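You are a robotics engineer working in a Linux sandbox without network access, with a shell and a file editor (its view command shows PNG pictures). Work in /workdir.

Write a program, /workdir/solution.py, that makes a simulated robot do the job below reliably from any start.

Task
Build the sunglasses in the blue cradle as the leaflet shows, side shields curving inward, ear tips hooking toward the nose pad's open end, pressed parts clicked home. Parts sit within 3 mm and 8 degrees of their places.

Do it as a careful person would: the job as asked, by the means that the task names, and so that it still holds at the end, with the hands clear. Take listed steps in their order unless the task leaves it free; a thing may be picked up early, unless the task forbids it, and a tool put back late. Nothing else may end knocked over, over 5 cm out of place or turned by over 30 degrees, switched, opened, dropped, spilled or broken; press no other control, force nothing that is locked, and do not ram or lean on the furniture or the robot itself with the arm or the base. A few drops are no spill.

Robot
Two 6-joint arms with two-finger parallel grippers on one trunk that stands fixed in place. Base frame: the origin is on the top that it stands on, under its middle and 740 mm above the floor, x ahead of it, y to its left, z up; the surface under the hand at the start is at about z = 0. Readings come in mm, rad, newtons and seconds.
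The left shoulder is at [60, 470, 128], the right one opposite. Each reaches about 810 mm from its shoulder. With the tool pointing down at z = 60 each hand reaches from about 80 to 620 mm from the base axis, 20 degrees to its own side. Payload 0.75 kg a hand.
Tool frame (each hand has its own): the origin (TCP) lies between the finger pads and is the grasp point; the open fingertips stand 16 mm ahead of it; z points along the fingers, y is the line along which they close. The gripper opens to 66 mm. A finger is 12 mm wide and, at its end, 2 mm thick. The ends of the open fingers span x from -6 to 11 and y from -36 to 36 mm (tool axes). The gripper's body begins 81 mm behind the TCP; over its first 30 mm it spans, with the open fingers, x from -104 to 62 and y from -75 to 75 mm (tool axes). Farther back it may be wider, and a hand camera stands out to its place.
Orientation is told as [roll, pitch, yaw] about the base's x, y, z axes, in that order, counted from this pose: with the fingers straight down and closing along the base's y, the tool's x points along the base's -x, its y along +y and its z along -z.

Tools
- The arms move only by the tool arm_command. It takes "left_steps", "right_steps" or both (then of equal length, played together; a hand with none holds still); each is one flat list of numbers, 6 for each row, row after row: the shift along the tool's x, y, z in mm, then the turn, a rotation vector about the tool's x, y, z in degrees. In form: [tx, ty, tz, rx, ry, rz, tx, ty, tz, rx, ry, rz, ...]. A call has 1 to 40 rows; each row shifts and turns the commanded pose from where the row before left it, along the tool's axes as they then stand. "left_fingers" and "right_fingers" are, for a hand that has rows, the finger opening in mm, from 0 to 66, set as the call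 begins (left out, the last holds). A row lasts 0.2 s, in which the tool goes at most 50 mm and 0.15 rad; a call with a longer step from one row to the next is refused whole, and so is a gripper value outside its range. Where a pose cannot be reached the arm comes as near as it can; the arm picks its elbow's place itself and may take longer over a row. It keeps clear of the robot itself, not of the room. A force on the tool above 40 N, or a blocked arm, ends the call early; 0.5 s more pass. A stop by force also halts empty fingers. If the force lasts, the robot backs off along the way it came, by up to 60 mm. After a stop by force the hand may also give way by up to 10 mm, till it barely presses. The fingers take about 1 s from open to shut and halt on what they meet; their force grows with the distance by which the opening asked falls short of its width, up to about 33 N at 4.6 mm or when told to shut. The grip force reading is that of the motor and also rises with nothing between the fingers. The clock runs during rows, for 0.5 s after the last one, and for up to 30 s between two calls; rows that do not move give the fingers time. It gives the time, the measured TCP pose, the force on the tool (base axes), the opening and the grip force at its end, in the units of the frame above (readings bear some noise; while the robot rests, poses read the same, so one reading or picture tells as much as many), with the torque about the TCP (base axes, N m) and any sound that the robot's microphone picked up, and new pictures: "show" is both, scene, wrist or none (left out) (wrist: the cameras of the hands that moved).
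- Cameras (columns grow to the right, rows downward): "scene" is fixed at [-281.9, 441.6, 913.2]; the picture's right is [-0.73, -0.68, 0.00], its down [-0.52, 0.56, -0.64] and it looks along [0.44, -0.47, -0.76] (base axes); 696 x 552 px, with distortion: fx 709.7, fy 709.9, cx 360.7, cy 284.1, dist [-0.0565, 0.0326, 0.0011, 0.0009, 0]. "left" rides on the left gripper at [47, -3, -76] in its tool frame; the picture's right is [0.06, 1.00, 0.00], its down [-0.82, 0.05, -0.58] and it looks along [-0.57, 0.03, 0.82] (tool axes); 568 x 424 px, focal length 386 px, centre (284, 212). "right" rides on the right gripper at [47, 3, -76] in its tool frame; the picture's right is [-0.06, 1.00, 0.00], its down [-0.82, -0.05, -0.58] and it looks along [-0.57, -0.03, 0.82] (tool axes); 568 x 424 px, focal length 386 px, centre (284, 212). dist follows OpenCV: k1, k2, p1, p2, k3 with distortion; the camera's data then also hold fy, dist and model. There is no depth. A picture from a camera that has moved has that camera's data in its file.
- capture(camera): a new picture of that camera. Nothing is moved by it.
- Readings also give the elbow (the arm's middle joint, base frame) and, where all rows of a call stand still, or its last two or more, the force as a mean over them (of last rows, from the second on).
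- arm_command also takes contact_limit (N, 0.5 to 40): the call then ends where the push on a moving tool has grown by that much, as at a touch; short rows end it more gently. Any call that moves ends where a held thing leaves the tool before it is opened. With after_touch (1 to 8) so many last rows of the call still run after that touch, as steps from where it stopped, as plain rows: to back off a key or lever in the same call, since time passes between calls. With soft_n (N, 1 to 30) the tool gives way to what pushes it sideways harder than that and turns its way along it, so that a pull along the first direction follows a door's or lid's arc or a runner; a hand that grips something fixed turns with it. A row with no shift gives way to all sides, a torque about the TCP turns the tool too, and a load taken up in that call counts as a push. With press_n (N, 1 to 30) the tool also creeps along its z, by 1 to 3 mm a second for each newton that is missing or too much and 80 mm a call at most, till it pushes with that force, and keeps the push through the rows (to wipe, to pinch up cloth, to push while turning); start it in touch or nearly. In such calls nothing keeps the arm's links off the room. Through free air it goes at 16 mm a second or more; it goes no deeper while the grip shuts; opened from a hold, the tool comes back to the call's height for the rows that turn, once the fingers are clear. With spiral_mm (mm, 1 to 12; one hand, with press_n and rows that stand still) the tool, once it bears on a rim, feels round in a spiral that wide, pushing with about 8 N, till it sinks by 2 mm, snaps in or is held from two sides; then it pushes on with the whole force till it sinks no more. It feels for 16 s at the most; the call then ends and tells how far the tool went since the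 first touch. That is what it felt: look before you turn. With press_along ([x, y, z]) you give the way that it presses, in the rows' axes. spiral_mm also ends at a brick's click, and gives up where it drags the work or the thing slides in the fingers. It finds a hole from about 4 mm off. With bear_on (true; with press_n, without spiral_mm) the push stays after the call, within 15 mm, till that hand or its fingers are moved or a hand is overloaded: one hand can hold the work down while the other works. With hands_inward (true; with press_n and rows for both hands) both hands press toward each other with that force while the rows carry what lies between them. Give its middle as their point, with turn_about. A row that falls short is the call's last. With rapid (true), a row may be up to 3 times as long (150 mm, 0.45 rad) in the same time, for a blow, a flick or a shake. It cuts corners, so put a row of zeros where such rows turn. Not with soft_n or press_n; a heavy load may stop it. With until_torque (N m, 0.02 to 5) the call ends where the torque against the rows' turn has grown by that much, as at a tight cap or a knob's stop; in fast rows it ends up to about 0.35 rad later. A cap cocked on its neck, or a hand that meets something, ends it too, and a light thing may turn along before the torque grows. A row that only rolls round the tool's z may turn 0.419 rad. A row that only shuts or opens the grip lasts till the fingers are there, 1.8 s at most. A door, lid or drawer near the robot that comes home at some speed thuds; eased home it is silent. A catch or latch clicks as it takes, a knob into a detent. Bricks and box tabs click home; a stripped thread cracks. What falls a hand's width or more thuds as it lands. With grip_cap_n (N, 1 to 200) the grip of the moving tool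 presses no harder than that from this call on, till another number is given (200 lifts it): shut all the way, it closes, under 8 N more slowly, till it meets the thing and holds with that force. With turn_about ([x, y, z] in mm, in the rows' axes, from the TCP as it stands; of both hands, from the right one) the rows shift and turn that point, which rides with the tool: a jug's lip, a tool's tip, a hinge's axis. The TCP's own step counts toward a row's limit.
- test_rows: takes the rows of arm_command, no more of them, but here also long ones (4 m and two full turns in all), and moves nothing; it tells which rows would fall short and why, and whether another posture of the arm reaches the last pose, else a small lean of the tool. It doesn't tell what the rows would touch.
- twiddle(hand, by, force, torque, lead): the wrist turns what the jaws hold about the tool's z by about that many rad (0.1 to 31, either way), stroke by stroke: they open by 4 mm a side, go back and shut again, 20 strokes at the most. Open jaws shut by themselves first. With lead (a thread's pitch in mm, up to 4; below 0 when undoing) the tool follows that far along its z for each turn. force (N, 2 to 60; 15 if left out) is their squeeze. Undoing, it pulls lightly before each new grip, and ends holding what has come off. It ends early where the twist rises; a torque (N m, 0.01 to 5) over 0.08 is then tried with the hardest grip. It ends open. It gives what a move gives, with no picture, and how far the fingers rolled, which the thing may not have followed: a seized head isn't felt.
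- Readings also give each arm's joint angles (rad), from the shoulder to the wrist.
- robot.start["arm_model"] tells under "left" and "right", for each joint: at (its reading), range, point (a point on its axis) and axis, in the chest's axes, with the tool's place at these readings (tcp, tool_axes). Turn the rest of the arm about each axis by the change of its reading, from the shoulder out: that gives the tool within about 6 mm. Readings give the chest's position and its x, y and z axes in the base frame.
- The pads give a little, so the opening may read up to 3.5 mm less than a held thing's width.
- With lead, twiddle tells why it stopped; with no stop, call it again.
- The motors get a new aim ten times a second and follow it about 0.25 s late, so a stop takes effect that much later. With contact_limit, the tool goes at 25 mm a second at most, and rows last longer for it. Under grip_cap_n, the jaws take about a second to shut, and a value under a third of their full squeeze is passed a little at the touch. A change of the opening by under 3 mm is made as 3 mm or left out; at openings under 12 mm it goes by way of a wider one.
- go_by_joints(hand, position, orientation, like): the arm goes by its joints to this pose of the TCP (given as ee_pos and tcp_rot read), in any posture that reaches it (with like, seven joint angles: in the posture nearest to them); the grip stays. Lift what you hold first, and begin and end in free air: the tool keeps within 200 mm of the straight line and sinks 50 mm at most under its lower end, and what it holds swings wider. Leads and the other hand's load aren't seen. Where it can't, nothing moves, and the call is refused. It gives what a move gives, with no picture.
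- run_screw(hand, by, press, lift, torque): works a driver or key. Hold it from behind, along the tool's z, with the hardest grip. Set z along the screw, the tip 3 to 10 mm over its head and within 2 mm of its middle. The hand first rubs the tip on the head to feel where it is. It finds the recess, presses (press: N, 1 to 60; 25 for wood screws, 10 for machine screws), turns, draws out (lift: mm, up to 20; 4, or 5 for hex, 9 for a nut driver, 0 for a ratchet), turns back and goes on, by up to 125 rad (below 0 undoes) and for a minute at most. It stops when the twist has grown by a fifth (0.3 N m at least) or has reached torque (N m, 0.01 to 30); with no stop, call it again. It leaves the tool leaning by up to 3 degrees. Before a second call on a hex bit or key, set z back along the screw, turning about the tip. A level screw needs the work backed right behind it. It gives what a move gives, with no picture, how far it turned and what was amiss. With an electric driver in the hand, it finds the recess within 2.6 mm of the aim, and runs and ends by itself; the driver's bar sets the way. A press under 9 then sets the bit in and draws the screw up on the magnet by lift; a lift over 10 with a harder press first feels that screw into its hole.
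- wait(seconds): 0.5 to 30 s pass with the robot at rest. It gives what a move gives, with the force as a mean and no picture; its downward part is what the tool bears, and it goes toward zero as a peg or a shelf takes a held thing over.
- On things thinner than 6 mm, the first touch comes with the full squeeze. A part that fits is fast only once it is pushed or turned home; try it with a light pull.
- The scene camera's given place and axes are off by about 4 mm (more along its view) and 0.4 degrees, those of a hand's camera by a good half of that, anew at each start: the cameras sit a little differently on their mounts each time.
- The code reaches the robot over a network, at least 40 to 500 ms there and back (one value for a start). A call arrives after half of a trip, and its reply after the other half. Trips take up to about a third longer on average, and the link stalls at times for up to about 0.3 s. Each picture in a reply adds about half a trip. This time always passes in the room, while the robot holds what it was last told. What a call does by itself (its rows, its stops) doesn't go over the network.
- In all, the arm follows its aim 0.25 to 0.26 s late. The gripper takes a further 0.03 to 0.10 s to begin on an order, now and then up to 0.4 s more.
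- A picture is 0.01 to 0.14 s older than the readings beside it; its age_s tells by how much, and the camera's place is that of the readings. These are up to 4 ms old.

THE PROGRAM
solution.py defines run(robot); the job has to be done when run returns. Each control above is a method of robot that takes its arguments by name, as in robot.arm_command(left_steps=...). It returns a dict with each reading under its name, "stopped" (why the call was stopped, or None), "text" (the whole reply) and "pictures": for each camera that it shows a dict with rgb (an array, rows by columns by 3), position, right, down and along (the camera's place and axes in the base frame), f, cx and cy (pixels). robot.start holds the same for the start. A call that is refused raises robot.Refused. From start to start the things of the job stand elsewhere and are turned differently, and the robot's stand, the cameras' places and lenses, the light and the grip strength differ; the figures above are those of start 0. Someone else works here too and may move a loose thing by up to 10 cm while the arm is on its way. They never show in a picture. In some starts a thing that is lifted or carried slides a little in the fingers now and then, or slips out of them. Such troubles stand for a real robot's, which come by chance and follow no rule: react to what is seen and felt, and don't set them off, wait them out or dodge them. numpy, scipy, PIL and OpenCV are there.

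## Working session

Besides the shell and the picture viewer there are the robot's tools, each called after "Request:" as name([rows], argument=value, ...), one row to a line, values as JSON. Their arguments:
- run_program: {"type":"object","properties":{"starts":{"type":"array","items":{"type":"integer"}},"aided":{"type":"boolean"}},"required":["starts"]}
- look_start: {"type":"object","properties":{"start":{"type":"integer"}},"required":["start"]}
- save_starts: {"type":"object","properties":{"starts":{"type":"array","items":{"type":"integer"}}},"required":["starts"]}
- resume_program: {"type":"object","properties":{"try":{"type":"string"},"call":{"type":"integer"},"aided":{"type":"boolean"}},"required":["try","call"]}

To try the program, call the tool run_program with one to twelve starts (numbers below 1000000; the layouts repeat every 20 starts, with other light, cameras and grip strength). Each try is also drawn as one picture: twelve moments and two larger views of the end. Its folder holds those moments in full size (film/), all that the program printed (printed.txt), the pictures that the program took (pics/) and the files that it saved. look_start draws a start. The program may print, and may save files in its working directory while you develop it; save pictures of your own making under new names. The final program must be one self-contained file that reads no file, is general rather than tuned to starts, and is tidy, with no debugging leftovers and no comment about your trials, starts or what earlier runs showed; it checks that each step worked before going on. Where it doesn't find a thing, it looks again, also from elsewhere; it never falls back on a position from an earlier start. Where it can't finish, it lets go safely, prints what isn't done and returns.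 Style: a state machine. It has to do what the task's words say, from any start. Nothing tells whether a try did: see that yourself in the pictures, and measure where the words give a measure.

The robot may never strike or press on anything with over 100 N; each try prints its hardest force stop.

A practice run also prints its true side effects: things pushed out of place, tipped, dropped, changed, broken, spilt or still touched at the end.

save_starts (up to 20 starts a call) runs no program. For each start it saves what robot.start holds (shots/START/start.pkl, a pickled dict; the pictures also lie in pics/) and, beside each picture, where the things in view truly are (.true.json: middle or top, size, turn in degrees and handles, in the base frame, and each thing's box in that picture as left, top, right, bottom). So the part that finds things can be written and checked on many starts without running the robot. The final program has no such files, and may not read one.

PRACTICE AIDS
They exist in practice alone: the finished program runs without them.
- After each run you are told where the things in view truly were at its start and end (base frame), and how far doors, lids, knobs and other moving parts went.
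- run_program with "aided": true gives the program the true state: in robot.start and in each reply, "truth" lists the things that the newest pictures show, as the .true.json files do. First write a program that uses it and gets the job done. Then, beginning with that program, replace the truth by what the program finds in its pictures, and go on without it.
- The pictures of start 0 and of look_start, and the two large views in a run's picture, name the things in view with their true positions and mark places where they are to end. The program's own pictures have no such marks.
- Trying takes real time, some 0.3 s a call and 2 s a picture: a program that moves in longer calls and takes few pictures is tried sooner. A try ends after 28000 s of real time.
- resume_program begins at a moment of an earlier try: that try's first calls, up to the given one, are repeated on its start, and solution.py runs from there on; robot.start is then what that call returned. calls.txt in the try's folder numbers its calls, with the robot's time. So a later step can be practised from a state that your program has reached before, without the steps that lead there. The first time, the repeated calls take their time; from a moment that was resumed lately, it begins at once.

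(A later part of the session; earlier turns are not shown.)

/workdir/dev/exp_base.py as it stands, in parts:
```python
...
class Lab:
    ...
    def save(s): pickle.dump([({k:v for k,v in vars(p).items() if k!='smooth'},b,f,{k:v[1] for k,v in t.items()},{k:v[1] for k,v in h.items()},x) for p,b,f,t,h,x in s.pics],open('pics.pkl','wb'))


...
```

```bash
cd /workdir && grep -nE '^(==|!!|DROP|MODE)|recognise|plan |sightings' runs/046_start12/log.txt | cut -c1-210 | head -120
```

```text
1:MODE (2, 3, 5) (2, 5)
2:== survey [left lens] t=0 call=0 cpu=1 wall=19:42:00
32:== find [left lens] t=51 call=24 cpu=3 wall=19:43:11
33: sightings orange [array([173., 118., 15.]), array([103., 105., 26.])]
39: sightings orange [array([173., 117., 15.]), array([107., 116., 30.]), array([126., 117., 30.])]
40: recognise orange [9] 2 lead 0.23 (array([171.79, 115.8 , 14.64]), 'tilt 2 yaw 78')
41: sightings black [array([112., 152., 0.]), array([169., -263., 18.]), array([326., -634., 11.]), array([777., -302., 4.]), array([767., -157., 9.])]
47: sightings black [array([116., 148., 23.])]
48: recognise black [9] 2 lead 0.75 (array([115.55, 148.35, 20.55]), 'tilt 0 yaw 12')
49: sightings black [array([169., -264., 18.]), array([326., -634., 11.]), array([777., -301., 4.]), array([767., -157., 9.]), array([756., 546., 9.])]
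56: sightings black [array([167., -263., 17.])]
57: recognise black [9] 2 lead 0.84 (array([165.89, -263.44, 20.3 ]), 'tilt 0 yaw 84')
58:== choose [left lens] t=100 call=37 cpu=16 wall=19:44:25
60: plan left pinch [0. 1. 0.] 12.1 tilt 18>20 cost 5.4 
61:== pick [nose pad] t=106 call=38 cpu=16 wall=19:44:32
72:== lift [nose pad] t=134 call=55 cpu=17 wall=19:45:08
80:DROP nose pad 0.482961471646983 [185.13 50.92 63.31]
83:!! nose pad: injected drop
84:== recover [nose pad] t=153 call=67 cpu=18 wall=19:45:47
90:== choose [nose pad] t=158 call=72 cpu=19 wall=19:45:54
91:== survey [nose pad] t=158 call=72 cpu=19 wall=19:45:54
118:== find [nose pad] t=215 call=96 cpu=21 wall=19:47:06
119: sightings orange [array([162., 69., 14.]), array([114., 109., 33.]), array([119., 84., 30.]), array([117., -143., 28.]), array([532., 236., 12.])]
125: sightings orange [array([161., 68., 17.]), array([106., 103., 30.])]
126: recognise orange [9] 2 lead 0.03 (array([160.48, 67.74, 13.84]), 'tilt 3 yaw 15')
129: sightings orange [array([160., 68., 18.]), array([132., 106., 30.]), array([106., 103., 30.])]
130: recognise orange [9] 3 lead 0.04 (array([160.4 , 67.71, 13.85]), 'tilt 2 yaw 15')
133: sightings orange [array([161., 68., 18.]), array([108., 113., 17.]), array([132., 106., 30.])]
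134: recognise orange [9] 4 lead 0.05 (array([160.45, 67.73, 13.81]), 'tilt 2 yaw 15')
137: sightings orange [array([161., 68., 18.]), array([110., 112., 14.]), array([132., 106., 30.])]
138: recognise orange [9] 5 lead 0.06 (array([160.49, 67.76, 13.82]), 'tilt 2 yaw 15')
139:== choose [nose pad] t=258 call=106 cpu=40 wall=19:48:14
141: plan left pinch [0. 1. 0.] 12.1 tilt 2>0 cost 4.5 
142:== pick [nose pad] t=268 call=107 cpu=40 wall=19:48:26
153:== lift [nose pad] t=290 call=119 cpu=41 wall=19:48:51
160:== carry [nose pad] t=299 call=127 cpu=42 wall=19:49:13
162:== insert [nose pad] t=303 call=129 cpu=42 wall=19:49:21
247:!! nose pad: it does not go in
248:== recover [nose pad] t=472 call=292 cpu=52 wall=19:55:31
252:== carry [nose pad] t=474 call=294 cpu=52 wall=19:55:36
254:== insert [nose pad] t=476 call=296 cpu=52 wall=19:55:41
305:== check [nose pad] t=589 call=405 cpu=58 wall=19:59:55
315:== press [nose pad] t=604 call=411 cpu=60 wall=20:00:14
326:== check [nose pad] t=632 call=433 cpu=60 wall=20:00:52
344: sightings orange [array([176., -33., 24.]), array([134., 87., 30.]), array([104., 85., 30.])]
345: recognise orange [18, 24] 2 lead 0.08 (array([175.29, -33.22, 22.36]), 'tilt 4 yaw 13')
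348: sightings orange [array([176., -33., 23.]), array([134., 87., 30.]), array([104., 85., 30.])]
349: recognise orange [18] 3 lead 0.04 (array([175.11, -33.29, 22.11]), 'tilt 3 yaw 13')
352: sightings orange [array([176., -33., 24.]), array([132., 89., 29.]), array([104., 85., 30.])]
353: recognise orange [18, 24] 4 lead 0.01 (array([175.21, -33.21, 22.11]), 'tilt 2 yaw 13')
356: sightings orange [array([176., -33., 24.]), array([129., 89., 27.]), array([104., 85., 30.]), array([132., -150., 30.])]
357: recognise orange [18, 24] 5 lead 0.03 (array([175.21, -33.2 , 22.1 ]), 'tilt 2 yaw 13')
358:!! nose pad: it is not in its place
359:== recover [nose pad] t=712 call=453 cpu=82 wall=20:02:37
360:== choose [nose pad] t=712 call=453 cpu=82 wall=20:02:37
362: plan NONE
363:!! nose pad: there is no way to grip it
364:== recover [nose pad] t=728 call=454 cpu=90 wall=20:02:57
365:== choose [nose pad] t=728 call=454 cpu=90 wall=20:02:57
366:== survey [nose pad] t=728 call=454 cpu=90 wall=20:02:57
391:== find [nose pad] t=783 call=475 cpu=92 wall=20:03:49
392: sightings orange [array([178., -31., 22.]), array([109., 112., 24.]), array([364., -188., 5.]), array([330., -133., 6.]), array([66., -45., 4.])]
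398: sightings orange [array([177., -34., 21.])]
399: recognise orange [18] 2 lead 0.11 (array([175.53, -33.29, 21.53]), 'tilt 3 yaw 13')
402: sightings orange [array([176., -33., 23.]), array([132., 82., 30.])]
403: recognise orange [18] 3 lead 0.02 (array([175.52, -33.04, 21.83]), 'tilt 2 yaw 13')
406: sightings orange [array([176., -32., 23.]), array([132., 82., 30.])]
407: recognise orange [18] 4 lead 0.04 (array([175.7 , -33.03, 21.78]), 'tilt 2 yaw 13')
410: sightings orange [array([177., -32., 23.]), array([124., 88., 27.])]
411: recognise orange [18] 5 lead 0.05 (array([175.79, -33.07, 21.75]), 'tilt 2 yaw 13')
412:== choose [nose pad] t=844 call=487 cpu=114 wall=20:05:10
414: plan NONE
415:== free [nose pad] t=854 call=488 cpu=122 wall=20:05:26
426:== review [nose pad] t=909 call=528 cpu=122 wall=20:06:43
432: sightings orange [array([165., -32., 22.]), array([33., 59., 5.])]
433: recognise orange [18] 2 lead 0.07 (array([164.37, -32.17, 22.61]), 'tilt 179 yaw 11')
436: sightings orange [array([166., -32., 22.]), array([33., 59., 5.]), array([122., -140., 30.])]
437: recognise orange [18] 3 lead 0.06 (array([164.41, -32.2 , 22.82]), 'tilt 178 yaw 11')
440: sightings orange [array([166., -32., 23.]), array([123., -140., 30.]), array([33., 59., 5.]), array([120., 85., 30.])]
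441: recognise orange [18] 4 lead 0.06 (array([164.36, -32.34, 22.84]), 'tilt 179 yaw 11')
444: sightings orange [array([166., -32., 23.]), array([121., -140., 29.]), array([33., 59., 5.]), array([121., 85., 30.])]
445: recognise orange [18] 5 lead 0.06 (array([164.46, -32.31, 22.86]), 'tilt 179 yaw 11')
446:== choose [nose pad] t=976 call=540 cpu=144 wall=20:08:11
448: plan NONE
449:!! nose pad: there is no way to grip it
450:== recover [nose pad] t=986 call=541 cpu=183 wall=20:09:53
451:== choose [nose pad] t=986 call=541 cpu=183 wall=20:09:53
452:== survey [nose pad] t=986 call=541 cpu=183 wall=20:09:53
478:== find [nose pad] t=1087 call=563 cpu=185 wall=20:10:47
479: sightings orange [array([167., -32., 21.]), array([106., 108., 19.]), array([294., -201., 5.]), array([128., 85., 30.]), array([131., -143., 30.])]
485: sightings orange [array([165., -31., 24.])]
486: recognise orange [18] 2 lead 0.01 (array([164.85, -31.95, 21.73]), 'tilt 3 yaw 11')
489: sightings orange [array([166., -31., 23.]), array([134., 96., 30.])]
490: recognise orange [18] 3 lead 0.02 (array([164.7, -32. , 22.4]), 'tilt 179 yaw 11')
493: sightings orange [array([165., -32., 23.]), array([134., 96., 30.]), array([129., -149., 30.])]
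494: recognise orange [18] 4 lead 0.00 (array([164.66, -31.95, 22.49]), 'tilt 179 yaw 11')
497: sightings orange [array([166., -32., 23.]), array([121., 96., 16.]), array([129., -149., 30.])]
498: recognise orange [18] 5 lead 0.03 (array([164.76, -31.95, 21.85]), 'tilt 3 yaw 11')
499:== choose [nose pad] t=1138 call=574 cpu=204 wall=20:11:52
501: plan right pinch [0. 1. 0.] 22 tilt 7>6 cost 8.8 REST
502:== pick [nose pad] t=1148 call=575 cpu=225 wall=20:12:56
513:== lift [nose pad] t=1201 call=591 cpu=226 wall=20:13:24
519:== carry [nose pad] t=1209 call=598 cpu=228 wall=20:13:41
521:== set_down [nose pad] t=1214 call=600 cpu=228 wall=20:13:49
528:== review [nose pad] t=1234 call=618 cpu=228 wall=20:14:19
534: sightings orange [array([95., -237., 14.]), array([290., -198., 6.]), array([63., -183., 6.]), array([151., -290., 6.]), array([320., -159., 6.])]
535: recognise orange [9] 2 lead 0.03 (array([93.65, -236.68, 12.84]), 'tilt 170 yaw 88')
538: sightings orange [array([95., -236., 14.]), array([60., -224., 6.]), array([62., -182., 5.]), array([290., -198., 6.]), array([152., -290., 5.])]
539: recognise orange [9] 3 lead 0.07 (array([94.32, -236.58, 12.57]), 'tilt 8 yaw 89')
542: sightings orange [array([95., -236., 14.]), array([60., -224., 6.]), array([62., -182., 5.]), array([290., -198., 6.]), array([152., -290., 5.])]
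543: recognise orange [9] 4 lead 0.07 (array([94.79, -236.84, 13.07]), 'tilt 2 yaw 89')
546: sightings orange [array([96., -235., 14.]), array([60., -224., 6.]), array([62., -182., 5.]), array([290., -198., 6.]), array([152., -290., 6.])]
547: recognise orange [9] 5 lead 0.25 (array([95.02, -236.77, 13.28]), 'tilt 4 yaw 88')
548:== choose [nose pad] t=1280 call=629 cpu=243 wall=20:15:23
550: plan right pinch [0. 1. 0.] 12.1 tilt 4>0 cost 3.2 
551:== pick [nose pad] t=1290 call=630 cpu=243 wall=20:15:33
562:== lift [nose pad] t=1310 call=643 cpu=244 wall=20:16:00
569:== carry [nose pad] t=1318 call=650 cpu=245 wall=20:16:17
571:== insert [nose pad] t=1323 call=652 cpu=245 wall=20:16:28
599:== check [nose pad] t=1378 call=705 cpu=248 wall=20:18:05
```

```bash
cd /workdir && cat src/c_fit.py
```

```text
# ---------------------------------------------------------------- parts in pictures

# Mean and spread of log(red / green), log(green / blue) and log brightness, by material.
TONES = dict(
    mat=((0, 0, -0.1), (0.05, 0.05, 0.33)), cradle=((-0.21, -0.21, -0.6), (0.07, 0.06, 0.33)),
    table=((0.27, 0.33, -0.45), (0.07, 0.08, 0.35)), black=((0, -0.03, -1.6), (0.08, 0.08, 0.4)),
    red=((0.85, 0.11, -0.7), (0.3, 0.1, 0.45)), blue=((-0.35, -0.5, -0.75), (0.17, 0.11, 0.45)),
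    green=((-0.68, 0.53, -0.7), (0.18, 0.13, 0.45)), yellow=((0.19, 1.1, -0.7), (0.08, 0.28, 0.45)),
    orange=((0.56, 0.72, -0.6), (0.11, 0.18, 0.5)), brown=((0.22, 0.22, -1.15), (0.1, 0.13, 0.3)))

ALIKE = dict(black=('black', 'robot'), mat=('mat', 'white'), table=('table', 'wood', 'rim'))


def look_alike(materials, material):
    """Which of the materials may pass for the given one in a picture."""
    return np.isin(materials, [MATERIALS.index(name) for name in ALIKE.get(material, (material,))])


def grown(mask, pixels):
    return cv2.dilate(mask.astype(np.uint8), np.ones((2 * pixels + 1,) * 2)) > 0


@dataclass
class View:
    """A picture, its camera's pose, and the other things that may show in it."""
    picture: Picture
    camera: np.ndarray
    others: list

    def edges(self, shape, placed):
        scene = seen_from(self.camera, [(shape, placed), *self.others])
        return self.picture.edges(scene, 0), scene[0][1]

    def behind(self, pixels):
        """The depth, the point and the material of the other things at these pixels."""
        rays = self.picture.rays(pixels)
        depth, _, material, _ = cast(seen_from(self.camera, self.others), rays)
        return depth, apply(self.camera, rays * depth[:, None]), material

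    def misfits(self):
        """How badly each pixel fits each material. Light and wood vary, so the mat sets
        the white balance, and the table's tone is taken from the picture."""
        logs = np.log(cv2.GaussianBlur(self.picture.rgb.astype(np.float32), (0, 0), 0.8) + 6)
        brightness = logs.mean(2) - np.percentile(logs.mean(2), 72) - 0.25
        tone = np.dstack([-np.diff(logs, axis=2), np.maximum(brightness, -1.8)])
        v, u = np.mgrid[8:self.picture.height:16, 8:self.picture.width:16].reshape(2, -1)
        materials, tints = self.behind(np.c_[u, v])[2], {}
        for name in ('mat', 'table'):
            samples = tone[v, u][materials == MATERIALS.index(name)] - TONES[name][0]
            tints[name] = np.median(np.vstack([samples, np.zeros((8, 3))]), axis=0)
        misfits = {}
        for name, (mean, spread) in TONES.items():
            away = (tone - np.float32(mean + tints.get(name, tints['mat'] * (1, 1, 0)))) / np.float32(spread)
            misfits[name] = 4 * np.log1p((away ** 2).sum(2) / 5) + np.log(np.prod(spread))
        return misfits

    def likeness(self, material, behind, window=np.s_[:, :]):
        """For each pixel, from -1 where it surely shows something else to 1 where it shows the material.
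        Rivals other than the materials behind count as unlikely."""
        rivals = [self.misfits[name][window] + 5 * ~grown(look_alike(behind, name) | (behind < 0), 3)
                  for name in TONES.keys() - {material}]
        return np.tanh((np.min(rivals, axis=0) - self.misfits[material][window]) / 2).astype(np.float32)


class Evidence:
    """What the colours of a view say for and against a shape's silhouette, round about a pose."""

    def __init__(self, view, shape, placed, slack):
        picture, self.shape, self.view = view.picture, shape, inverse(view.camera)
        self.picture, points = picture, apply(self.view @ placed, shape.vertices)
        pixels, depth = picture.project(points), max(points[:, 2].mean(), 30)
        limit, margin = (picture.width, picture.height), slack * picture.focal / depth
        self.corner = np.clip(pixels.min(0) - margin, 0, np.subtract(limit, 4)).astype(int)
        far = np.clip(pixels.max(0) + margin, self.corner + 4, limit).astype(int)
        self.step = 1 + int(np.prod(far - self.corner) > 150 ** 2)
        window = np.s_[self.corner[1]:far[1]:self.step, self.corner[0]:far[0]:self.step]
        v, u = np.mgrid[window]
        met, spots, materials = view.behind(np.c_[u.ravel(), v.ravel()])
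        materials = materials.reshape(u.shape)
        nearer = (met < points[:, 2].max()) & (spots[:, 2] > bottom(shape, placed) + 3)
        self.weights = view.likeness(shape.material, materials, window)
        self.weights = (self.weights + cv2.dilate(self.weights, np.ones((3, 3)))) / 2
        self.weights[grown(nearer.reshape(u.shape), 1) & (self.weights < 0)] = 0
        self.weights[grown(look_alike(materials, shape.material), 1)] = 0
        outline = cv2.morphologyEx(self.covered(placed), cv2.MORPH_GRADIENT, np.ones((2, 2)))
        self.unit = 6 / max(outline.sum(), 60)

    def covered(self, placed):
        pixels = self.picture.project(apply(self.view @ placed, self.shape.vertices))
        pixels = np.round((pixels - self.corner) / self.step * 8).astype(np.int32)
        mask = np.zeros(self.weights.shape, np.uint8)
        for solid in np.split(pixels, self.shape.starts[1:]):
            cv2.fillConvexPoly(mask, cv2.convexHull(solid), 1, shift=3)
        return mask

    def score(self, placed):
        return self.unit * float(np.vdot(self.weights, self.covered(placed)))

    def filled(self, placed):
        """The share of the silhouette that has the shape's colour, of what can be judged."""
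        weights = self.weights[self.covered(placed) > 0]
        return np.maximum(weights, 0).sum() / max(np.abs(weights).sum(), 10)


def spread_about(spreads, axes=np.eye(4)):
    """The root of the covariance of a twist, from spreads along other axes (their pose in the part)."""
    carry = np.kron(np.eye(2), axes[:3, :3])
    carry[:3, 3:] = np.cross(axes[:3, 3], axes[:3, :3].T).T
    return carry * np.asarray(spreads)


def search(evidence, guess, spread, rounds=14, count=40):
    """The pose near a guess whose silhouettes the colours bear out best, by an evolving sample."""
    def merit(u):
        return sum(e.score(guess @ from_twist(spread @ u)) for e in evidence) - 0.5 * u @ u

    random = np.random.default_rng(0)
    mean, covariance, best = np.zeros(6), np.eye(6), (merit(np.zeros(6)), np.zeros(6))
    ranks = np.log(count // 4 + 0.5) - np.log(np.arange(count // 4) + 1)
    ranks /= ranks.sum()
    for _ in range(rounds):
        samples = mean + random.standard_normal((count, 6)) @ np.linalg.cholesky(covariance).T
        merits = np.array([merit(u) for u in samples])
        order = np.argsort(-merits)[:len(ranks)]
        if merits[order[0]] > best[0]:
            best = merits[order[0]], samples[order[0]]
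        steps = samples[order] - mean
        mean, covariance = mean + ranks @ steps, 0.45 * covariance + 0.55 * (steps.T * ranks) @ steps
    return best[0], guess @ from_twist(spread @ best[1])


def refine(shape, guess, spread, views, start=None, radii=(4, 3, 2, 2, 2)):
    """Fits a shape's edges to the views, held near a guess by its spread."""
    placed, information = guess if start is None else start, np.linalg.inv(spread @ spread.T)
    for radius in radii:
        matrix, vector = information.copy(), -information @ to_twist(inverse(guess) @ placed)
        for view in views:
            edges, seen = view.edges(shape, placed)
            if len(edges.points) > 3:
                more = view.picture.equations(edges, seen, radius)
                matrix, vector = matrix + more[0], vector + more[1]
        placed = placed @ from_twist(np.linalg.solve(matrix, vector))
    return placed


def agreement(shape, placed, views, within=1.0, inner=False):
    """The share of a shape's outline, or of its inner edges, that the views show in its place."""
    agreed = []
    for view in views:
        edges, seen = view.edges(shape, placed)
        agreed += list(view.picture.agreement(edges.where(edges.outline != inner), seen, within))
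    return sum(agreed) / max(len(agreed), 15)


def even_agreement(shape, placed, view):
    """The same for one view, with the few edges that run one way counting as much as the many that
    run the other: only the end of a long part shows how far it has slid."""
    edges, seen = view.edges(shape, placed)
    edges = edges.where(edges.outline)
    weights = edges.normals ** 2
    return np.mean(view.picture.agreement(edges, seen, 1.5) @ weights / np.maximum(weights.sum(0), 4))


def best_of(scored, count):
    return sorted(scored, key=lambda entry: -entry[0])[:count]


def recognise(shape, middle, floors, views):
    """Fits a shape that lies somehow near a point, at one of some heights. Gives the pose that explains
    the views best, or None where it explains them badly, and its lead over the best other way to lie."""
    evidence = [Evidence(view, shape, shift(middle - shape.middle), shape.radius + 6) for view in views]
    spread = spread_about([4, 4, 3, 0.25, 0.25, 0.25], shift(shape.middle))
    starts = []
    for face, floor in itertools.product(shape.resting_faces, floors):
        poses = [lying(shape, face, yaw, middle, floor) for yaw in np.arange(0, 360, 30) * DEG]
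        starts += best_of([search(evidence, placed, spread * 0.6, 4, 16) for placed in poses], 2)
    starts = best_of([search(evidence, placed, spread, 10, 32) for _, placed in best_of(starts, 12)], 4)
    flips = [turned_about(shape.middle, np.pi * axis) for axis in (0 * X, X, Y, Z)]
    starts += [search(evidence, starts[0][1] @ flip, spread * 0.5, 6, 24) for flip in flips]
    fits = [refine(shape, start, spread, views) for _, start in starts]
    merits = [sum(e.score(placed) for e in evidence) / len(views) / 10 + agreement(shape, placed, views)
              + 0.5 * agreement(shape, placed, views, inner=True) for placed in fits]
    best = fits[np.argmax(merits)]
    rivals = [merit for merit, placed in zip(merits, fits) if apart(shape, best, placed) > 3]
    shown = borne_out(agreement(shape, best, views, 1.5), np.median([e.filled(best) for e in evidence]))
    return best if shown else None, max(merits) - max(rivals, default=0)


def apart(shape, here, there):
    """How far a shape at one pose stands out from itself at another."""
    return np.linalg.norm(apply(here, shape.points)[:, None] - apply(there, shape.points), axis=2).min(1).max()


def borne_out(outline, filled):
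    """Whether these shares of a shape's outline and of its colour show that it is there."""
    return outline > 0.6 or (outline > 0.2 and filled > 0.75)


def track(shape, guess, spread, view):
    """Fits a shape to one view, near a guess; gives None where the view does not show it there."""
    evidence = Evidence(view, shape, guess, 14)
    if shape.is_round:
        spread = np.diag([1, 1, 1, 1, 1, 0.02]) @ spread
    fits = [refine(shape, guess, spread, [view], search([evidence], guess, spread)[1]),
            refine(shape, guess, spread, [view], radii=(8, 6, 4, 3, 2, 2))]
    best = max(fits, key=lambda placed: even_agreement(shape, placed, view) + 2 * evidence.filled(placed))
    return best if borne_out(agreement(shape, best, [view], 1.5), evidence.filled(best)) else None


def without_depth(shape, placed, guess, spread, view):
    """A fitted pose, moved along the line of sight to where the guess makes it likeliest."""
    sight = np.r_[shape.middle - apply(inverse(placed), view.camera[:3, 3]), 0, 0, 0]
    away, along = np.linalg.solve(spread, np.c_[to_twist(inverse(guess) @ placed), sight]).T
    return placed @ from_twist(-sight * (away @ along) / (along @ along))


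def blobs(view, shape):
    """Patches of a shape's colour that the other things in a view do not explain, as (merit, middle)."""
    picture = view.picture
    v, u = np.mgrid[2:picture.height:4, 2:picture.width:4]
    depth, spots, materials = (cv2.resize(a.reshape(*u.shape, -1).astype(np.float32), (picture.width, picture.height),
                                          interpolation=cv2.INTER_NEAREST)
                               for a in view.behind(np.c_[u.ravel(), v.ravel()]))
    likeness = view.likeness(shape.material, materials)
    hidden = grown((materials < 0) | (spots[..., 2] > 40) | look_alike(materials, shape.material)
                   | look_alike(materials, 'robot'), 6)
    mask = cv2.morphologyEx(((likeness > 0.2) & ~hidden).astype(np.uint8), cv2.MORPH_OPEN, np.ones((2, 2)))
    count, labels = cv2.connectedComponents(grown(mask, 2).astype(np.uint8))
    sides = np.sort(np.ptp(shape.vertices, axis=0))
    found = []
    for patch in ((labels == k) & (mask > 0) for k in range(1, count)):
        pixels = np.argwhere(patch)[:, ::-1]
        scale = np.median(depth[patch]) / picture.focal
        share = len(pixels) * scale ** 2 / (0.5 * sides[1] * sides[2])
        if 0.15 < share < 2.5 and np.ptp(pixels, axis=0).max() * scale < 2.6 * shape.radius:
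            ray = view.camera[:3, :3] @ picture.rays([pixels.mean(0)])[0]
            height = np.median(spots[patch][:, 2]) + sides[0] / 2
            whole = picture.contains(pixels, 2).all() and not (grown(patch, 2) & hidden).any()
            found.append((likeness[patch].mean() * min(share, 1) * (1 if whole else 0.5),
                          view.camera[:3, 3] + ray * (height - view.camera[2, 3]) / ray[2]))
    return found


def sightings(shape, views):
    """The points at which views show a shape's colour unexplained, the best attested first."""
    found = [(merit, point, view) for view in views for merit, point in blobs(view, shape)]
    points = []
    while found:
        first = best_of(found, 1)[0][1]
        group = [entry for entry in found if size(entry[1] - first) < shape.radius]
        found = [entry for entry in found if size(entry[1] - first) >= shape.radius]
        matrix, vector = 0.02 * np.eye(3), 0.02 * first
        for merit, point, view in group:
            ray = unit(point - view.camera[:3, 3])
            across = merit * (np.eye(3) - np.outer(ray, ray))
            matrix, vector = matrix + across, vector + across @ point
        points.append((sum(merit for merit, _, _ in group), np.linalg.solve(matrix, vector)))
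    return [point for _, point in best_of(points, len(points))]


# ---------------------------------------------------------------- board, leaflet and table from above

CELL = 4.0


def ground(middle, cells, height):
    """The points of a level square grid."""
    grid = (np.arange(2 * cells + 1) - cells) * CELL
    return np.stack([*np.meshgrid(grid + middle[0], grid + middle[1]), np.full((len(grid),) * 2, height)], axis=-1)


def from_above(picture, camera, plane, hiding):
    """A picture laid on a grid of points: its colours, and 1 where nothing hides the grid."""
    points = apply(inverse(camera), plane.reshape(-1, 3))
    pixels = np.where(points[:, 2:] > 50, picture.project(points), -9).reshape(len(plane), -1, 2).astype(np.float32)
    free = ~grown(picture.silhouette(seen_from(camera, hiding)), 8)
    return (cv2.remap(cv2.GaussianBlur(picture.rgb, (0, 0), 1.5), pixels, None, cv2.INTER_LINEAR),
            cv2.remap(free.astype(np.float32), pixels, None, cv2.INTER_NEAREST))


def best_match(seen, model, plane, yaws):
    """Slides and turns a square model over a map of the table; gives the best score and its pose."""
    half, matches = len(model) // 2, []
    for yaw in yaws:
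        template = cv2.warpAffine(model, cv2.getRotationMatrix2D((half, half), -float(yaw), 1), model.shape[:2])
        _, score, _, (column, row) = cv2.minMaxLoc(cv2.matchTemplate(seen, template, cv2.TM_CCORR))
        matches.append((score, pose(turn(yaw * DEG * Z), (*plane[row + half, column + half, :2], 0))))
    return best_of(matches, 1)[0]


def guess_board(picture, camera):
    """The likeliest pose of the board in a picture taken from above."""
    def features(rgb, weight):
        logs = np.log(rgb.astype(np.float32) + 10)
        both = np.dstack([logs[..., 1], 2 * (logs[..., 2] - logs[..., 0])]) * weight[..., None]
        mean = cv2.GaussianBlur(both, (0, 0), 6) / (cv2.GaussianBlur(weight, (0, 0), 6)[..., None] + 1e-3)
        return np.clip(both - mean * weight[..., None], -0.4, 0.4)

    plane, patch = ground(camera[:3, 3], 140, 14.0), ground((0, 0), 70, 14.0)
    seen = from_above(picture, camera, plane, fingers_at(camera @ inverse(MOUNTS[picture.side]), picture.gap))
    above = pose(TOOL_DOWN, (0, 0, 3000))
    material = cast(seen_from(above, [(shape, IDENTITY) for shape in (BOARD, FRAME, TABLE)]),
                    apply(inverse(above), patch.reshape(-1, 3)) / 2986)[2]
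    model = PALETTE[np.where(material < 0, MATERIALS.index('table'), material)].reshape(patch.shape)
    return best_match(features(*seen), features(model, np.ones(patch.shape[:2], np.float32)), plane,
                      range(0, 360, 5))[1]


def map_wood(views):
    """A grid on the near part of the table, and for each point of it from -1 where the views show wood
    to 1 where they show something pale; 0 where they show nothing."""
    plane, pale, count = ground((300, 0), 190, 0.0), 0, 0
    for view in views:
        hiding = [(shape, placed) for shape, placed in view.others if shape not in (TABLE, LEAFLET, WALL)]
        rgb, valid = from_above(view.picture, view.camera, plane, hiding)
        logs = np.log(rgb.astype(np.float32) + 10)
        valid *= (rgb.min(2) < 245) & (plane[..., 0] < 660)
        pale, count = pale + valid * np.tanh((0.28 - logs[..., 0] + logs[..., 2]) / 0.1), count + valid
    return plane, pale / np.maximum(count, 1)


def find_edge(plane, pale, side):
    """How far the wood of the table reaches to one side."""
    outward, wood = side * plane[::side, 0, 1], -pale[::side].sum(1)
    return outward[np.argmax(np.cumsum(wood * (outward > 500)))]


def find_leaflet(plane, pale):
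    """The pose of the leaflet, from the line where its pale page meets the wood; None if it does not show."""
    x, y, _ = np.moveaxis(ground((0, 0), 62, 0.0), 2, 0)
    page = (x > 0) & (x < 20) & (np.abs(y) < 210)
    model = 2.0 * page - ((np.abs(x) < 20) & (np.abs(y) < 240))
    score, foot = best_match(np.float32(pale + (pale != 0)), np.float32(model), plane, range(-60, 61, 2))
    return foot @ shift(96, 0, 0) if score > 0.3 * page.sum() else None
```

```bash
cd /workdir && sed -n 119,170p runs/046_start12/log.txt | cut -c1-220; sed -n 599,660p runs/046_start12/log.txt | cut -c1-220; cat dev/mont.py
```

```text
 sightings orange [array([162., 69., 14.]), array([114., 109., 33.]), array([119., 84., 30.]), array([117., -143., 28.]), array([532., 236., 12.])]
 grip 66 -> 66.0
 travel left to [107. 44. 141.] err [0.1 -3.4 9.4]
 pic 32 L True [(0, 0.87, 481)] board [189.39 -28.36] 0.2 frame [0.18 -0.31 -0.25]
 travel left to [134. 149. 125.] err [0.1 -2.1 5.5]
 pic 33 L True [(0, 0.81, 663)] board [189.5 -28.43] 0.2 frame [0.17 -0.33 -0.25]
 sightings orange [array([161., 68., 17.]), array([106., 103., 30.])]
 recognise orange [9] 2 lead 0.03 (array([160.48, 67.74, 13.84]), 'tilt 3 yaw 15')
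 travel left to [232. 117. 125.] err [-0.8 -0.4 5.1]
 pic 34 L True [(0, 0.86, 513)] board [189.45 -28.51] 0.2 frame [0.15 -0.31 -0.25]
 sightings orange [array([160., 68., 18.]), array([132., 106., 30.]), array([106., 103., 30.])]
 recognise orange [9] 3 lead 0.04 (array([160.4 , 67.71, 13.85]), 'tilt 2 yaw 15')
 travel left to [145. 75. 153.] err [-0.5 -1.5 3.4]
 pic 35 L True [(0, 0.85, 466)] board [189.45 -28.48] 0.2 frame [0.13 -0.34 -0.26]
 sightings orange [array([161., 68., 18.]), array([108., 113., 17.]), array([132., 106., 30.])]
 recognise orange [9] 4 lead 0.05 (array([160.45, 67.73, 13.81]), 'tilt 2 yaw 15')
 travel left to [149. 51. 152.] err [0.8 -2.4 10. ]
 pic 36 L True [(0, 0.86, 442)] board [189.47 -28.47] 0.2 frame [0.11 -0.36 -0.27]
 sightings orange [array([161., 68., 18.]), array([110., 112., 14.]), array([132., 106., 30.])]
 recognise orange [9] 5 lead 0.06 (array([160.49, 67.76, 13.82]), 'tilt 2 yaw 15')
== choose [nose pad] t=258 call=106 cpu=40 wall=19:48:14
 travel left to [260. 400. 230.] err [0.5 2.1 2.4]
 plan left pinch [0. 1. 0.] 12.1 tilt 2>0 cost 4.5 
== pick [nose pad] t=268 call=107 cpu=40 wall=19:48:26
 grip 19.1 -> 18.6
 travel left to [172. 71. 68.] err [0.8 -2.8 5.6]
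 lower left 0.4 err [0.16 -0.14] rot [0.1 -0.04 0.17] n 0 F [0.3 -2. 5.4] gap 18.6
 pic 37 L True [(0, 0.91, 112)] board [189.5 -28.57] 0.2 frame [0.11 -0.36 -0.28]
 track orange moved [-0.32 -0.32 0.46] [0.99 0.98 0.69] at [-21.09 98.67 9.18] out 0.48/0.58 filled 1.00
 lower left 0.8 err [1.96 -3. ] rot [-0.43 0.27 0.33] n 1 F [-3.5 12.1 -0.2] gap 18.6
 pic 38 L True [(0, 0.91, 97)] board [189.5 -28.59] 0.2 frame [0.11 -0.37 -0.29]
 track orange moved [-0.4 -0.12 0.65] [-0.96 -0.89 -0.48] at [-21.25 98.43 9.45] out 0.52/0.59 filled 1.00
 lower left 0.4 err [-0.31 0.37] rot [0.15 -0.17 -0.11] n 5 F [-0.3 -2.1 5.6] gap 18.6
 grip 0 -> 10.1
== lift [nose pad] t=290 call=119 cpu=41 wall=19:48:51
 pic 39 L True [(0, 1.0, 80)] board [189.48 -28.62] 0.2 frame [0.12 -0.35 -0.29]
 track orange moved [0.74 0.1 -0.76] [0.5 -7.01 -1.04] at [-19.4 98.42 8.99] out 0.64/0.68 filled 1.00
 track orange moved [0.27 -0.05 0.06] [0.6 -8.28 -1.09] at [-19.79 98.26 10.02] out 0.69/0.72 filled 0.99
 rise 40 n 6 worst [0.85 3.36] gap 10.1
 pic 40 L True [(0, 0.88, 145)] board [189.74 -28.57] 0.2 frame [0.19 -0.39 -0.35]
 track orange moved [-0.76 -0.08 0.86] [0.35 2.01 -0.01] at [-20.62 98.16 52.08] out 0.63/0.83 filled 0.99
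== carry [nose pad] t=299 call=127 cpu=42 wall=19:49:13
 travel left to [202. -29. 83.] err [1.2 -3.7 11.5]
== insert [nose pad] t=303 call=129 cpu=42 wall=19:49:21
 lower left 0.6 err [-0.17 0.62] rot [-0.03 -0.19 0.06] n 2 F [3.5 -9.7 3.8] gap 10.1
 pic 41 L True [(0, 0.92, 276)] board [189.73 -28.67] 0.3 frame [0.11 -0.18 -0.43]
 track orange moved [-0.8 0.02 1.76] [0.43 2.94 0.63] at [7.48 -0.82 48.23] out 0.66/0.70 filled 0.99
 track orange moved [-1.13 0.01 2.52] [0.68 2.47 0.38] at [7.2 -0.85 49.06] out 0.68/0.72 filled 0.98
 lower left 0.8 err [1.8 0.38] rot [0.26 -0.29 -0.15] n 2 F [3.3 -10.6 2.7] gap 10.1
 pic 42 L True [(0, 0.91, 222)] board [189.73 -28.71] 0.3 frame [0.13 -0.15 -0.41]
 track orange moved [-0.86 0.06 1.76] [0.9 2.73 0.75] at [5.14 -0.29 37.14] out 0.61/0.76 filled 0.99
 track orange moved [-1. 0.03 2.19] [0.93 2.98 0.6 ] at [4.98 -0.33 37.53] out 0.63/0.75 filled 0.99
== check [nose pad] t=1378 call=705 cpu=248 wall=20:18:05
 pic 131 R True [(0, 0.89, 334)] board [190.44 -27.86] 0.1 frame [0.22 -0.77 0.07]
 track orange moved [-3.31 -0.58 -1.05] [-3.44 6.27 -2.48] at [3.52 -1.28 22.05] out 0.67/0.76 filled 0.99
 grip 66 -> 66.0
 travel right to [135. -3. 156.] err [-0.7 0.9 14.4]
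 pic 132 R True [(0, 0.84, 677)] board [190.35 -27.8 ] 0.1 frame [0.29 -0.74 0.05]
 track orange moved [-2.85 -1.62 -2.19] [-3.71 -5.78 -3.24] at [5.13 -2.45 22.74] out 0.67/0.79 filled 0.93
 travel right to [160. -108. 141.] err [0.7 1.5 8. ]
 pic 133 R True [(0, 0.92, 660)] board [190.34 -27.94] 0.2 frame [0.29 -0.7 0.03]
 track orange moved [-2.56 -0.03 -2.53] [-1.49 -0.66 2.75] at [4.99 0.26 21.57] out 0.55/0.67 filled 0.88
 travel right to [258. -78. 141.] err [0.8 2.7 8.5]
 pic 134 R True [(0, 0.93, 641)] board [190.11 -27.86] 0.1 frame [0.28 -0.68 0.03]
 track orange moved [-0.41 -0.34 0.92] [3.06 -6.28 4.94] at [7.59 0.69 25.93] out 0.43/0.51 filled 0.75
== press [nose pad] t=1397 call=713 cpu=250 wall=20:18:28
 touch right [197.89 -28.51 35.01] [0. 0. 0.] tilt 0
 grip 0 -> 0.0
 travel right to [195. -27. 91.] err [2.3 1. 9.5]
 lower left 2.3 err [0.04 1.26] rot [-0.14 0.19 0.05] n 2 F [1.1 6.1 2.7] gap 0.0
 pic 135 R True [(0, 0.93, 205)] board [190.17 -27.85] 0.1 frame [0.26 -0.65 0.03]
 lower left 0.8 err [0.31 1.04] rot [-0.22 0.06 0.17] n 4 F [-2.5 -9. 5.3] gap 0.0
 lower left -0.1 err [0.5 -0.16] rot [0.24 -0.17 0.23] n 3 F [-1.4 -2.8 3.8] gap 0.0
 steps 0.9,0.1,-9.3/7 1.4,0.3,-4.0/6 0.5,-0.2,0.1/4
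 rise 30 n 6 worst [0.42 0.92] gap 0.0
 grip 66 -> 66.0
== check [nose pad] t=1423 call=733 cpu=250 wall=20:19:04
 pic 136 R True [(0, 0.93, 405)] board [189.94 -28.14] 0.1 frame [0.44 -0.14 0.08]
 track orange NONE moved [0. 0. 0.] [0. 0. 0.] at [7.5 0. 24. ] out 0.10/0.15 filled 0.50
 grip 66 -> 66.0
 travel right to [131. -44. 157.] err [-0.8 2.2 11.8]
 pic 137 R True [(0, 0.85, 632)] board [189.97 -27.94] 0.0 frame [0.51 -0.12 0.1 ]
 track orange NONE moved [0. 0. 0.] [0. 0. 0.] at [7.5 0. 24. ] out 0.11/0.27 filled 0.21
 travel right to [218. -108. 141.] err [0.1 1.7 9. ]
 pic 138 R True [(0, 0.88, 733)] board [189.8 -27.91] 0.1 frame [0.52 -0.1 0.08]
 track orange NONE moved [0. 0. 0.] [0. 0. 0.] at [7.5 0. 24. ] out 0.13/0.16 filled 0.47
 travel right to [135. 37. 141.] err [1. 1.1 10.1]
 pic 139 R True [(0, 0.85, 748)] board [189.8 -27.89] 0.1 frame [0.52 -0.1 0.07]
 track orange NONE moved [0. 0. 0.] [0. 0. 0.] at [7.5 0. 24. ] out 0.11/0.17 filled 0.30
 grip 66 -> 66.0
 travel right to [131. -44. 157.] err [0.3 1.2 12.2]
 pic 140 R True [(0, 0.83, 665)] board [189.86 -27.84] 0.1 frame [0.54 -0.1 0.07]
 travel right to [218. -108. 141.] err [1.4 1.3 8.5]
 pic 141 R True [(0, 0.87, 767)] board [189.75 -27.81] 0.1 frame [0.54 -0.09 0.06]
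 sightings orange [array([176., -28., 25.]), array([131., -150., 30.]), array([109., -139., 30.])]
 recognise orange [18, 24] 2 lead 0.07 (array([176.42, -28.37, 22.09]), 'tilt 0 yaw 1')
 travel right to [135. 37. 141.] err [0.1 3.5 10.4]
 pic 142 R True [(0, 0.84, 770)] board [189.77 -27.83] 0.1 frame [0.54 -0.08 0.05]
 sightings orange [array([176., -28., 24.]), array([131., -150., 30.]), array([109., -139., 30.])]
 recognise orange [18, 21] 3 lead 0.07 (array([176.5 , -28.22, 21.77]), 'tilt 1 yaw 1')
 travel right to [274. -22. 141.] err [0.6 1.9 16.1]
 pic 143 R True [(0, 0.94, 674)] board [189.73 -27.77] 0.1 frame [0.53 -0.08 0.05]
 sightings orange [array([177., -28., 24.]), array([131., -150., 30.]), array([109., -139., 30.])]
 recognise orange [18, 24] 4 lead 0.08 (array([176.4 , -28.18, 21.84]), 'tilt 1 yaw 1')
 travel right to [182. -41. 129.] err [-0.1 1.9 8.6]
 pic 144 R True [(0, 0.91, 655)] board [189.76 -27.73] 0.1 frame [0.53 -0.09 0.04]
 sightings orange [array([177., -28., 24.]), array([131., -150., 30.]), array([109., -139., 30.])]
 recognise orange [18, 24] 5 lead 0.07 (array([176.34, -28.06, 21.89]), 'tilt 2 yaw 1')
!! nose pad: it is not in its place
== recover [nose pad] t=1503 call=751 cpu=275 wall=20:20:47
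== finish [nose pad] t=1503 call=751 cpu=275 wall=20:20:47
 travel right to [260. -400. 230.] err [3.7 -1.1 3.9]
!! Not done: nose pad, red temple, left shield
end t 1514.1 calls 752 pics 144 cpu 275
import sys
from PIL import Image, ImageDraw
# usage: mont.py out cols scale rot180 files...
out,cols,sc,rot=sys.argv[1],int(sys.argv[2]),float(sys.argv[3]),int(sys.argv[4])
ims=[]
for f in sys.argv[5:]:
    im=Image.open(f).convert('RGB')
    if rot: im=im.rotate(180)
    im=im.resize((int(im.width*sc),int(im.height*sc)),Image.BICUBIC)
    ImageDraw.Draw(im).text((4,4),f.split('/')[-1],fill=(255,255,0))
    ims.append(im)
w=max(i.width for i in ims);h=max(i.height for i in ims)
rows=(len(ims)+cols-1)//cols
W=Image.new('RGB',(w*cols,h*rows))
for k,i in enumerate(ims): W.paste(i,(w*(k%cols),h*(k//cols)))
W.save(out)
```

```bash
cd /workdir && sed -n 1,429p src/a_geometry.py | grep -n "def nose_shape" -A32
```

```text
300:def nose_shape():
301-    solids = tube(*(centred(half, half, z) for half in (6.05, 2.9) for z in (0, 7)), 'orange')
302-    solids += [loft(centred(6.05, 6.05, 7), centred(6.05, 6.05, 11), 'orange')]
303-    solids += [loft(upright(-6, s * 2.2, s * 6, 1.1, 11), upright(-23.4, s * 8, s * 11, 1.1, 11), 'orange', 'sj')
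304-               for s in (-1, 1)]
305-    return Shape(solids, 1.0)
306-
307-
308-def temple_shape(colour):
309-    return Shape([loft(centred(4, 2, 0), centred(4, 2, 10), colour),
310-                  loft(centred(5.8, 2.25, 10), centred(5.8, 2.25, 76.5), colour),
311-                  loft(centred(5.8, 2.25, 76.5), centred(4.1, 1.65, 85.5), colour, 'sj'),
312-                  loft(centred(3.05, 1.4, 85.5), centred(3.05, 1.4, 100), colour, 'j'),
313-                  loft(centred(3.05, 1.4, 100), centred(2.4, 1.0, 101), colour, 's')])
314-
315-
316-def shield_shape():
317-    solids = tube(*(centred(a, b, z) for a, b in ((9.25, 5.55), (6.9, 3.35)) for z in (0, 22)), 'black')
318-    for s in (-1, 1):
319-        root, bend, end = (upright(s * 9.25, -1.45, 1.45, 0, 21.9), upright(s * 17, 2, 4.9, 0, 18.85),
320-                           upright(s * 24.5, 9.5, 12.3, 0, 8.8))
321-        solids += [loft(root, bend, 'black', 'j'), loft(bend, end, 'black', 'sj')]
322-    return Shape(solids)
323-
324-
325-def tip_shape(colour):
326-    cuts = [centred(6.45, 4.5, 0), centred(6.45, 4.5, 15), rectangle(-6.7, 4.7, -3.9, 3.9, 26),
327-            rectangle(-12.5, -1.8, -3.3, 3.3, 37), rectangle(-23, -15.3, -2.7, 2.7, 48)]
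328-    return Shape([loft(a, b, colour) for a, b in zip(cuts, cuts[1:])])
329-
330-
331-FINGERTIP = np.array([3.4, 0, 15.7])        # middle of the line between the tips, tool frame
332-
```

```bash
cd /workdir && cat > dev/crop.py <<'EOF'
import sys,pickle,glob,numpy as np,cv2
from PIL import Image, ImageDraw
# usage: crop.py out cols size files... : crops overlay jpgs round their magenta dots
out,cols,half=sys.argv[1],int(sys.argv[2]),int(sys.argv[3]); ims=[]
for f in sys.argv[4:]:
    a=np.array(Image.open(f).convert('RGB')).astype(int)
    m=(a[...,0]>190)&(a[...,2]>170)&(a[...,1]<110)
    v,u=np.nonzero(m); cu,cv=(int(np.median(u)),int(np.median(v))) if len(u) else (a.shape[1]//2,a.shape[0]//2)
    im=Image.open(f).convert('RGB').crop((cu-half,cv-half,cu+half,cv+half)).resize((400,400),Image.BICUBIC)
    ImageDraw.Draw(im).text((4,4),f.split('/')[-1],fill=(255,255,0)); ims.append(im)
rows=(len(ims)+cols-1)//cols; W=Image.new('RGB',(400*cols,400*rows))
for k,i in enumerate(ims): W.paste(i,(400*(k%cols),400*(k//cols)))
W.save(out)
EOF
cd runs/046_start12 && python3 ../../dev/crop.py /tmp/m.png 4 100 o011_rec.jpg o012_rec.jpg o032_rec.jpg o033_rec.jpg o034_rec.jpg o035_rec.jpg o036_rec.jpg o037_1orange.jpg o038_1orange.jpg o040_1orange.jpg o141_rec.jpg o143_rec.jpg
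```

```text
(no output)
```

View /tmp/m.png

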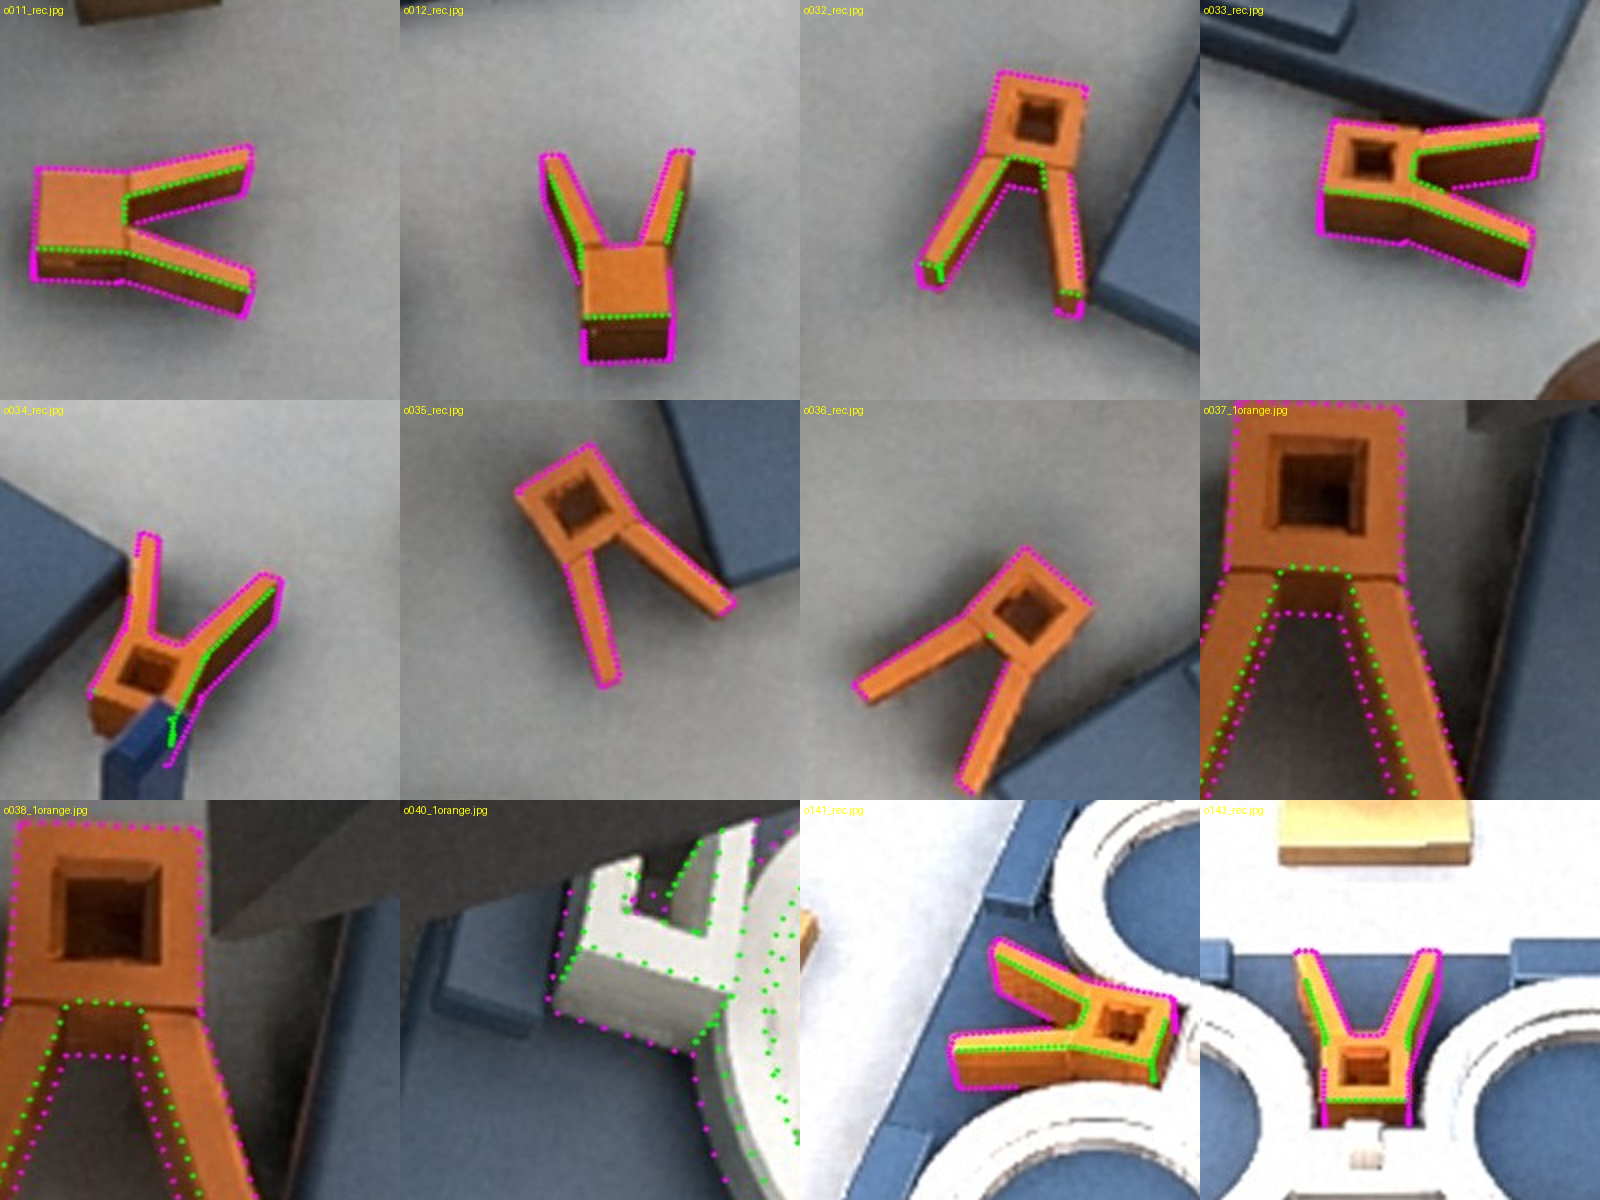

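```bash
cd /workdir && grep -nE '^(== (choose|pick|insert|set_down|free|put_aside|survey|review)|!!|DROP|MODE)|recognise|plan ' runs/046_start9/log.txt | cut -c1-170 | sed 's/ call=.*//' | head -110
```

```text
1:MODE (3, 4) (3, 4)
2:== survey [left lens] t=0
40: recognise orange [0, 9] 2 lead 0.23 (array([277.4 , 79.46, 14.26]), 'tilt 1 yaw -53')
49: recognise black [0] 2 lead 0.77 (array([304.67, -29.27, 8.4 ]), 'tilt 91 yaw 84')
57: recognise black [0] 2 lead 0.78 (array([293.34, -132.79, 15.78]), 'tilt 15 yaw -61')
58:== choose [left lens] t=115
60: plan right pinch [1. 0. 0.] 11.8 tilt 0>0 cost 3.3 
61:== pick [red temple] t=122
79:DROP red temple 0.2558503927449687 [226.97 -116.69 55. ]
82:!! red temple: injected drop
88:== choose [red temple] t=171
89:== survey [red temple] t=171
123: recognise red [9] 2 lead 0.39 (array([244.38, -74.82, 13.09]), 'tilt 90 yaw 3')
124:== choose [red temple] t=241
126: plan right pinch [1. 0. 0.] 11.8 tilt 17>1 cost 11.0 REST
127:== pick [red temple] t=248
133:!! red temple: it is not where it was
135:== choose [red temple] t=264
136:== survey [red temple] t=264
170: recognise red [9] 2 lead 0.49 (array([261.99, -35.45, 10.85]), 'tilt 90 yaw -4')
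171:== choose [red temple] t=339
173: plan right pinch [1. 0. 0.] 11.8 tilt 9>1 cost 10.5 REST
174:== pick [red temple] t=350
193:== set_down [red temple] t=394
200:== review [red temple] t=417
207: recognise red [9] 2 lead 0.42 (array([113.85, -92.21, 10.5 ]), 'tilt 89 yaw 149')
208:== choose [red temple] t=434
210: plan right pinch [1. 0. 0.] 11.8 tilt 1>0 cost 9.7 REST
211:== pick [red temple] t=444
230:== set_down [red temple] t=497
237:== review [red temple] t=526
244: recognise red [9] 2 lead 0.44 (array([172.8 , -201.23, 10.24]), 'tilt 89 yaw 150')
245:== choose [red temple] t=540
247: plan right pinch [1. 0. 0.] 11.8 tilt 14>0 cost 10.9 REST
248:== pick [red temple] t=546
260:!! red temple: the fingers did not close on it
263:== choose [red temple] t=591
265: plan right pinch [1. 0. 0.] 11.8 tilt 13>0 cost 11.5 REST
266:== pick [red temple] t=594
285:== set_down [red temple] t=654
293:== review [red temple] t=682
300: recognise red [9] 2 lead 0.09 (array([112.97, -91.78, 13.12]), 'tilt 92 yaw -30')
304: recognise red [9] 3 lead 0.56 (array([113.17, -91.74, 13.1 ]), 'tilt 93 yaw 151')
305:== choose [red temple] t=711
307: plan right pinch [1. 0. 0.] 11.8 tilt 18>1 cost 10.0 REST
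308:== pick [red temple] t=718
327:== set_down [red temple] t=777
335:== review [red temple] t=804
342: recognise red [9] 2 lead 0.53 (array([115.75, -90.28, 12.96]), 'tilt 94 yaw 151')
343:== choose [red temple] t=822
345: plan right pinch [1. 0. 0.] 11.8 tilt 17>9 cost 10.0 REST
346:== pick [red temple] t=828
365:== set_down [red temple] t=882
373:== review [red temple] t=911
380: recognise red [9] 2 lead 0.67 (array([115.11, -90.62, 13.12]), 'tilt 93 yaw 151')
381:== choose [red temple] t=926
383: plan right pinch [1. 0. 0.] 11.8 tilt 16>9 cost 9.9 REST
384:== pick [red temple] t=932
404:== set_down [red temple] t=990
411:== review [red temple] t=1018
418: recognise red [9] 2 lead 0.65 (array([115.15, -90.04, 13.25]), 'tilt 93 yaw 151')
419:== choose [red temple] t=1033
421: plan right pinch [1. 0. 0.] 11.8 tilt 14>1 cost 9.7 REST
422:== pick [red temple] t=1039
441:== set_down [red temple] t=1102
449:== review [red temple] t=1130
450:!! red temple: it does not lie where it was put down
454:!! Not done: red temple, blue temple
```

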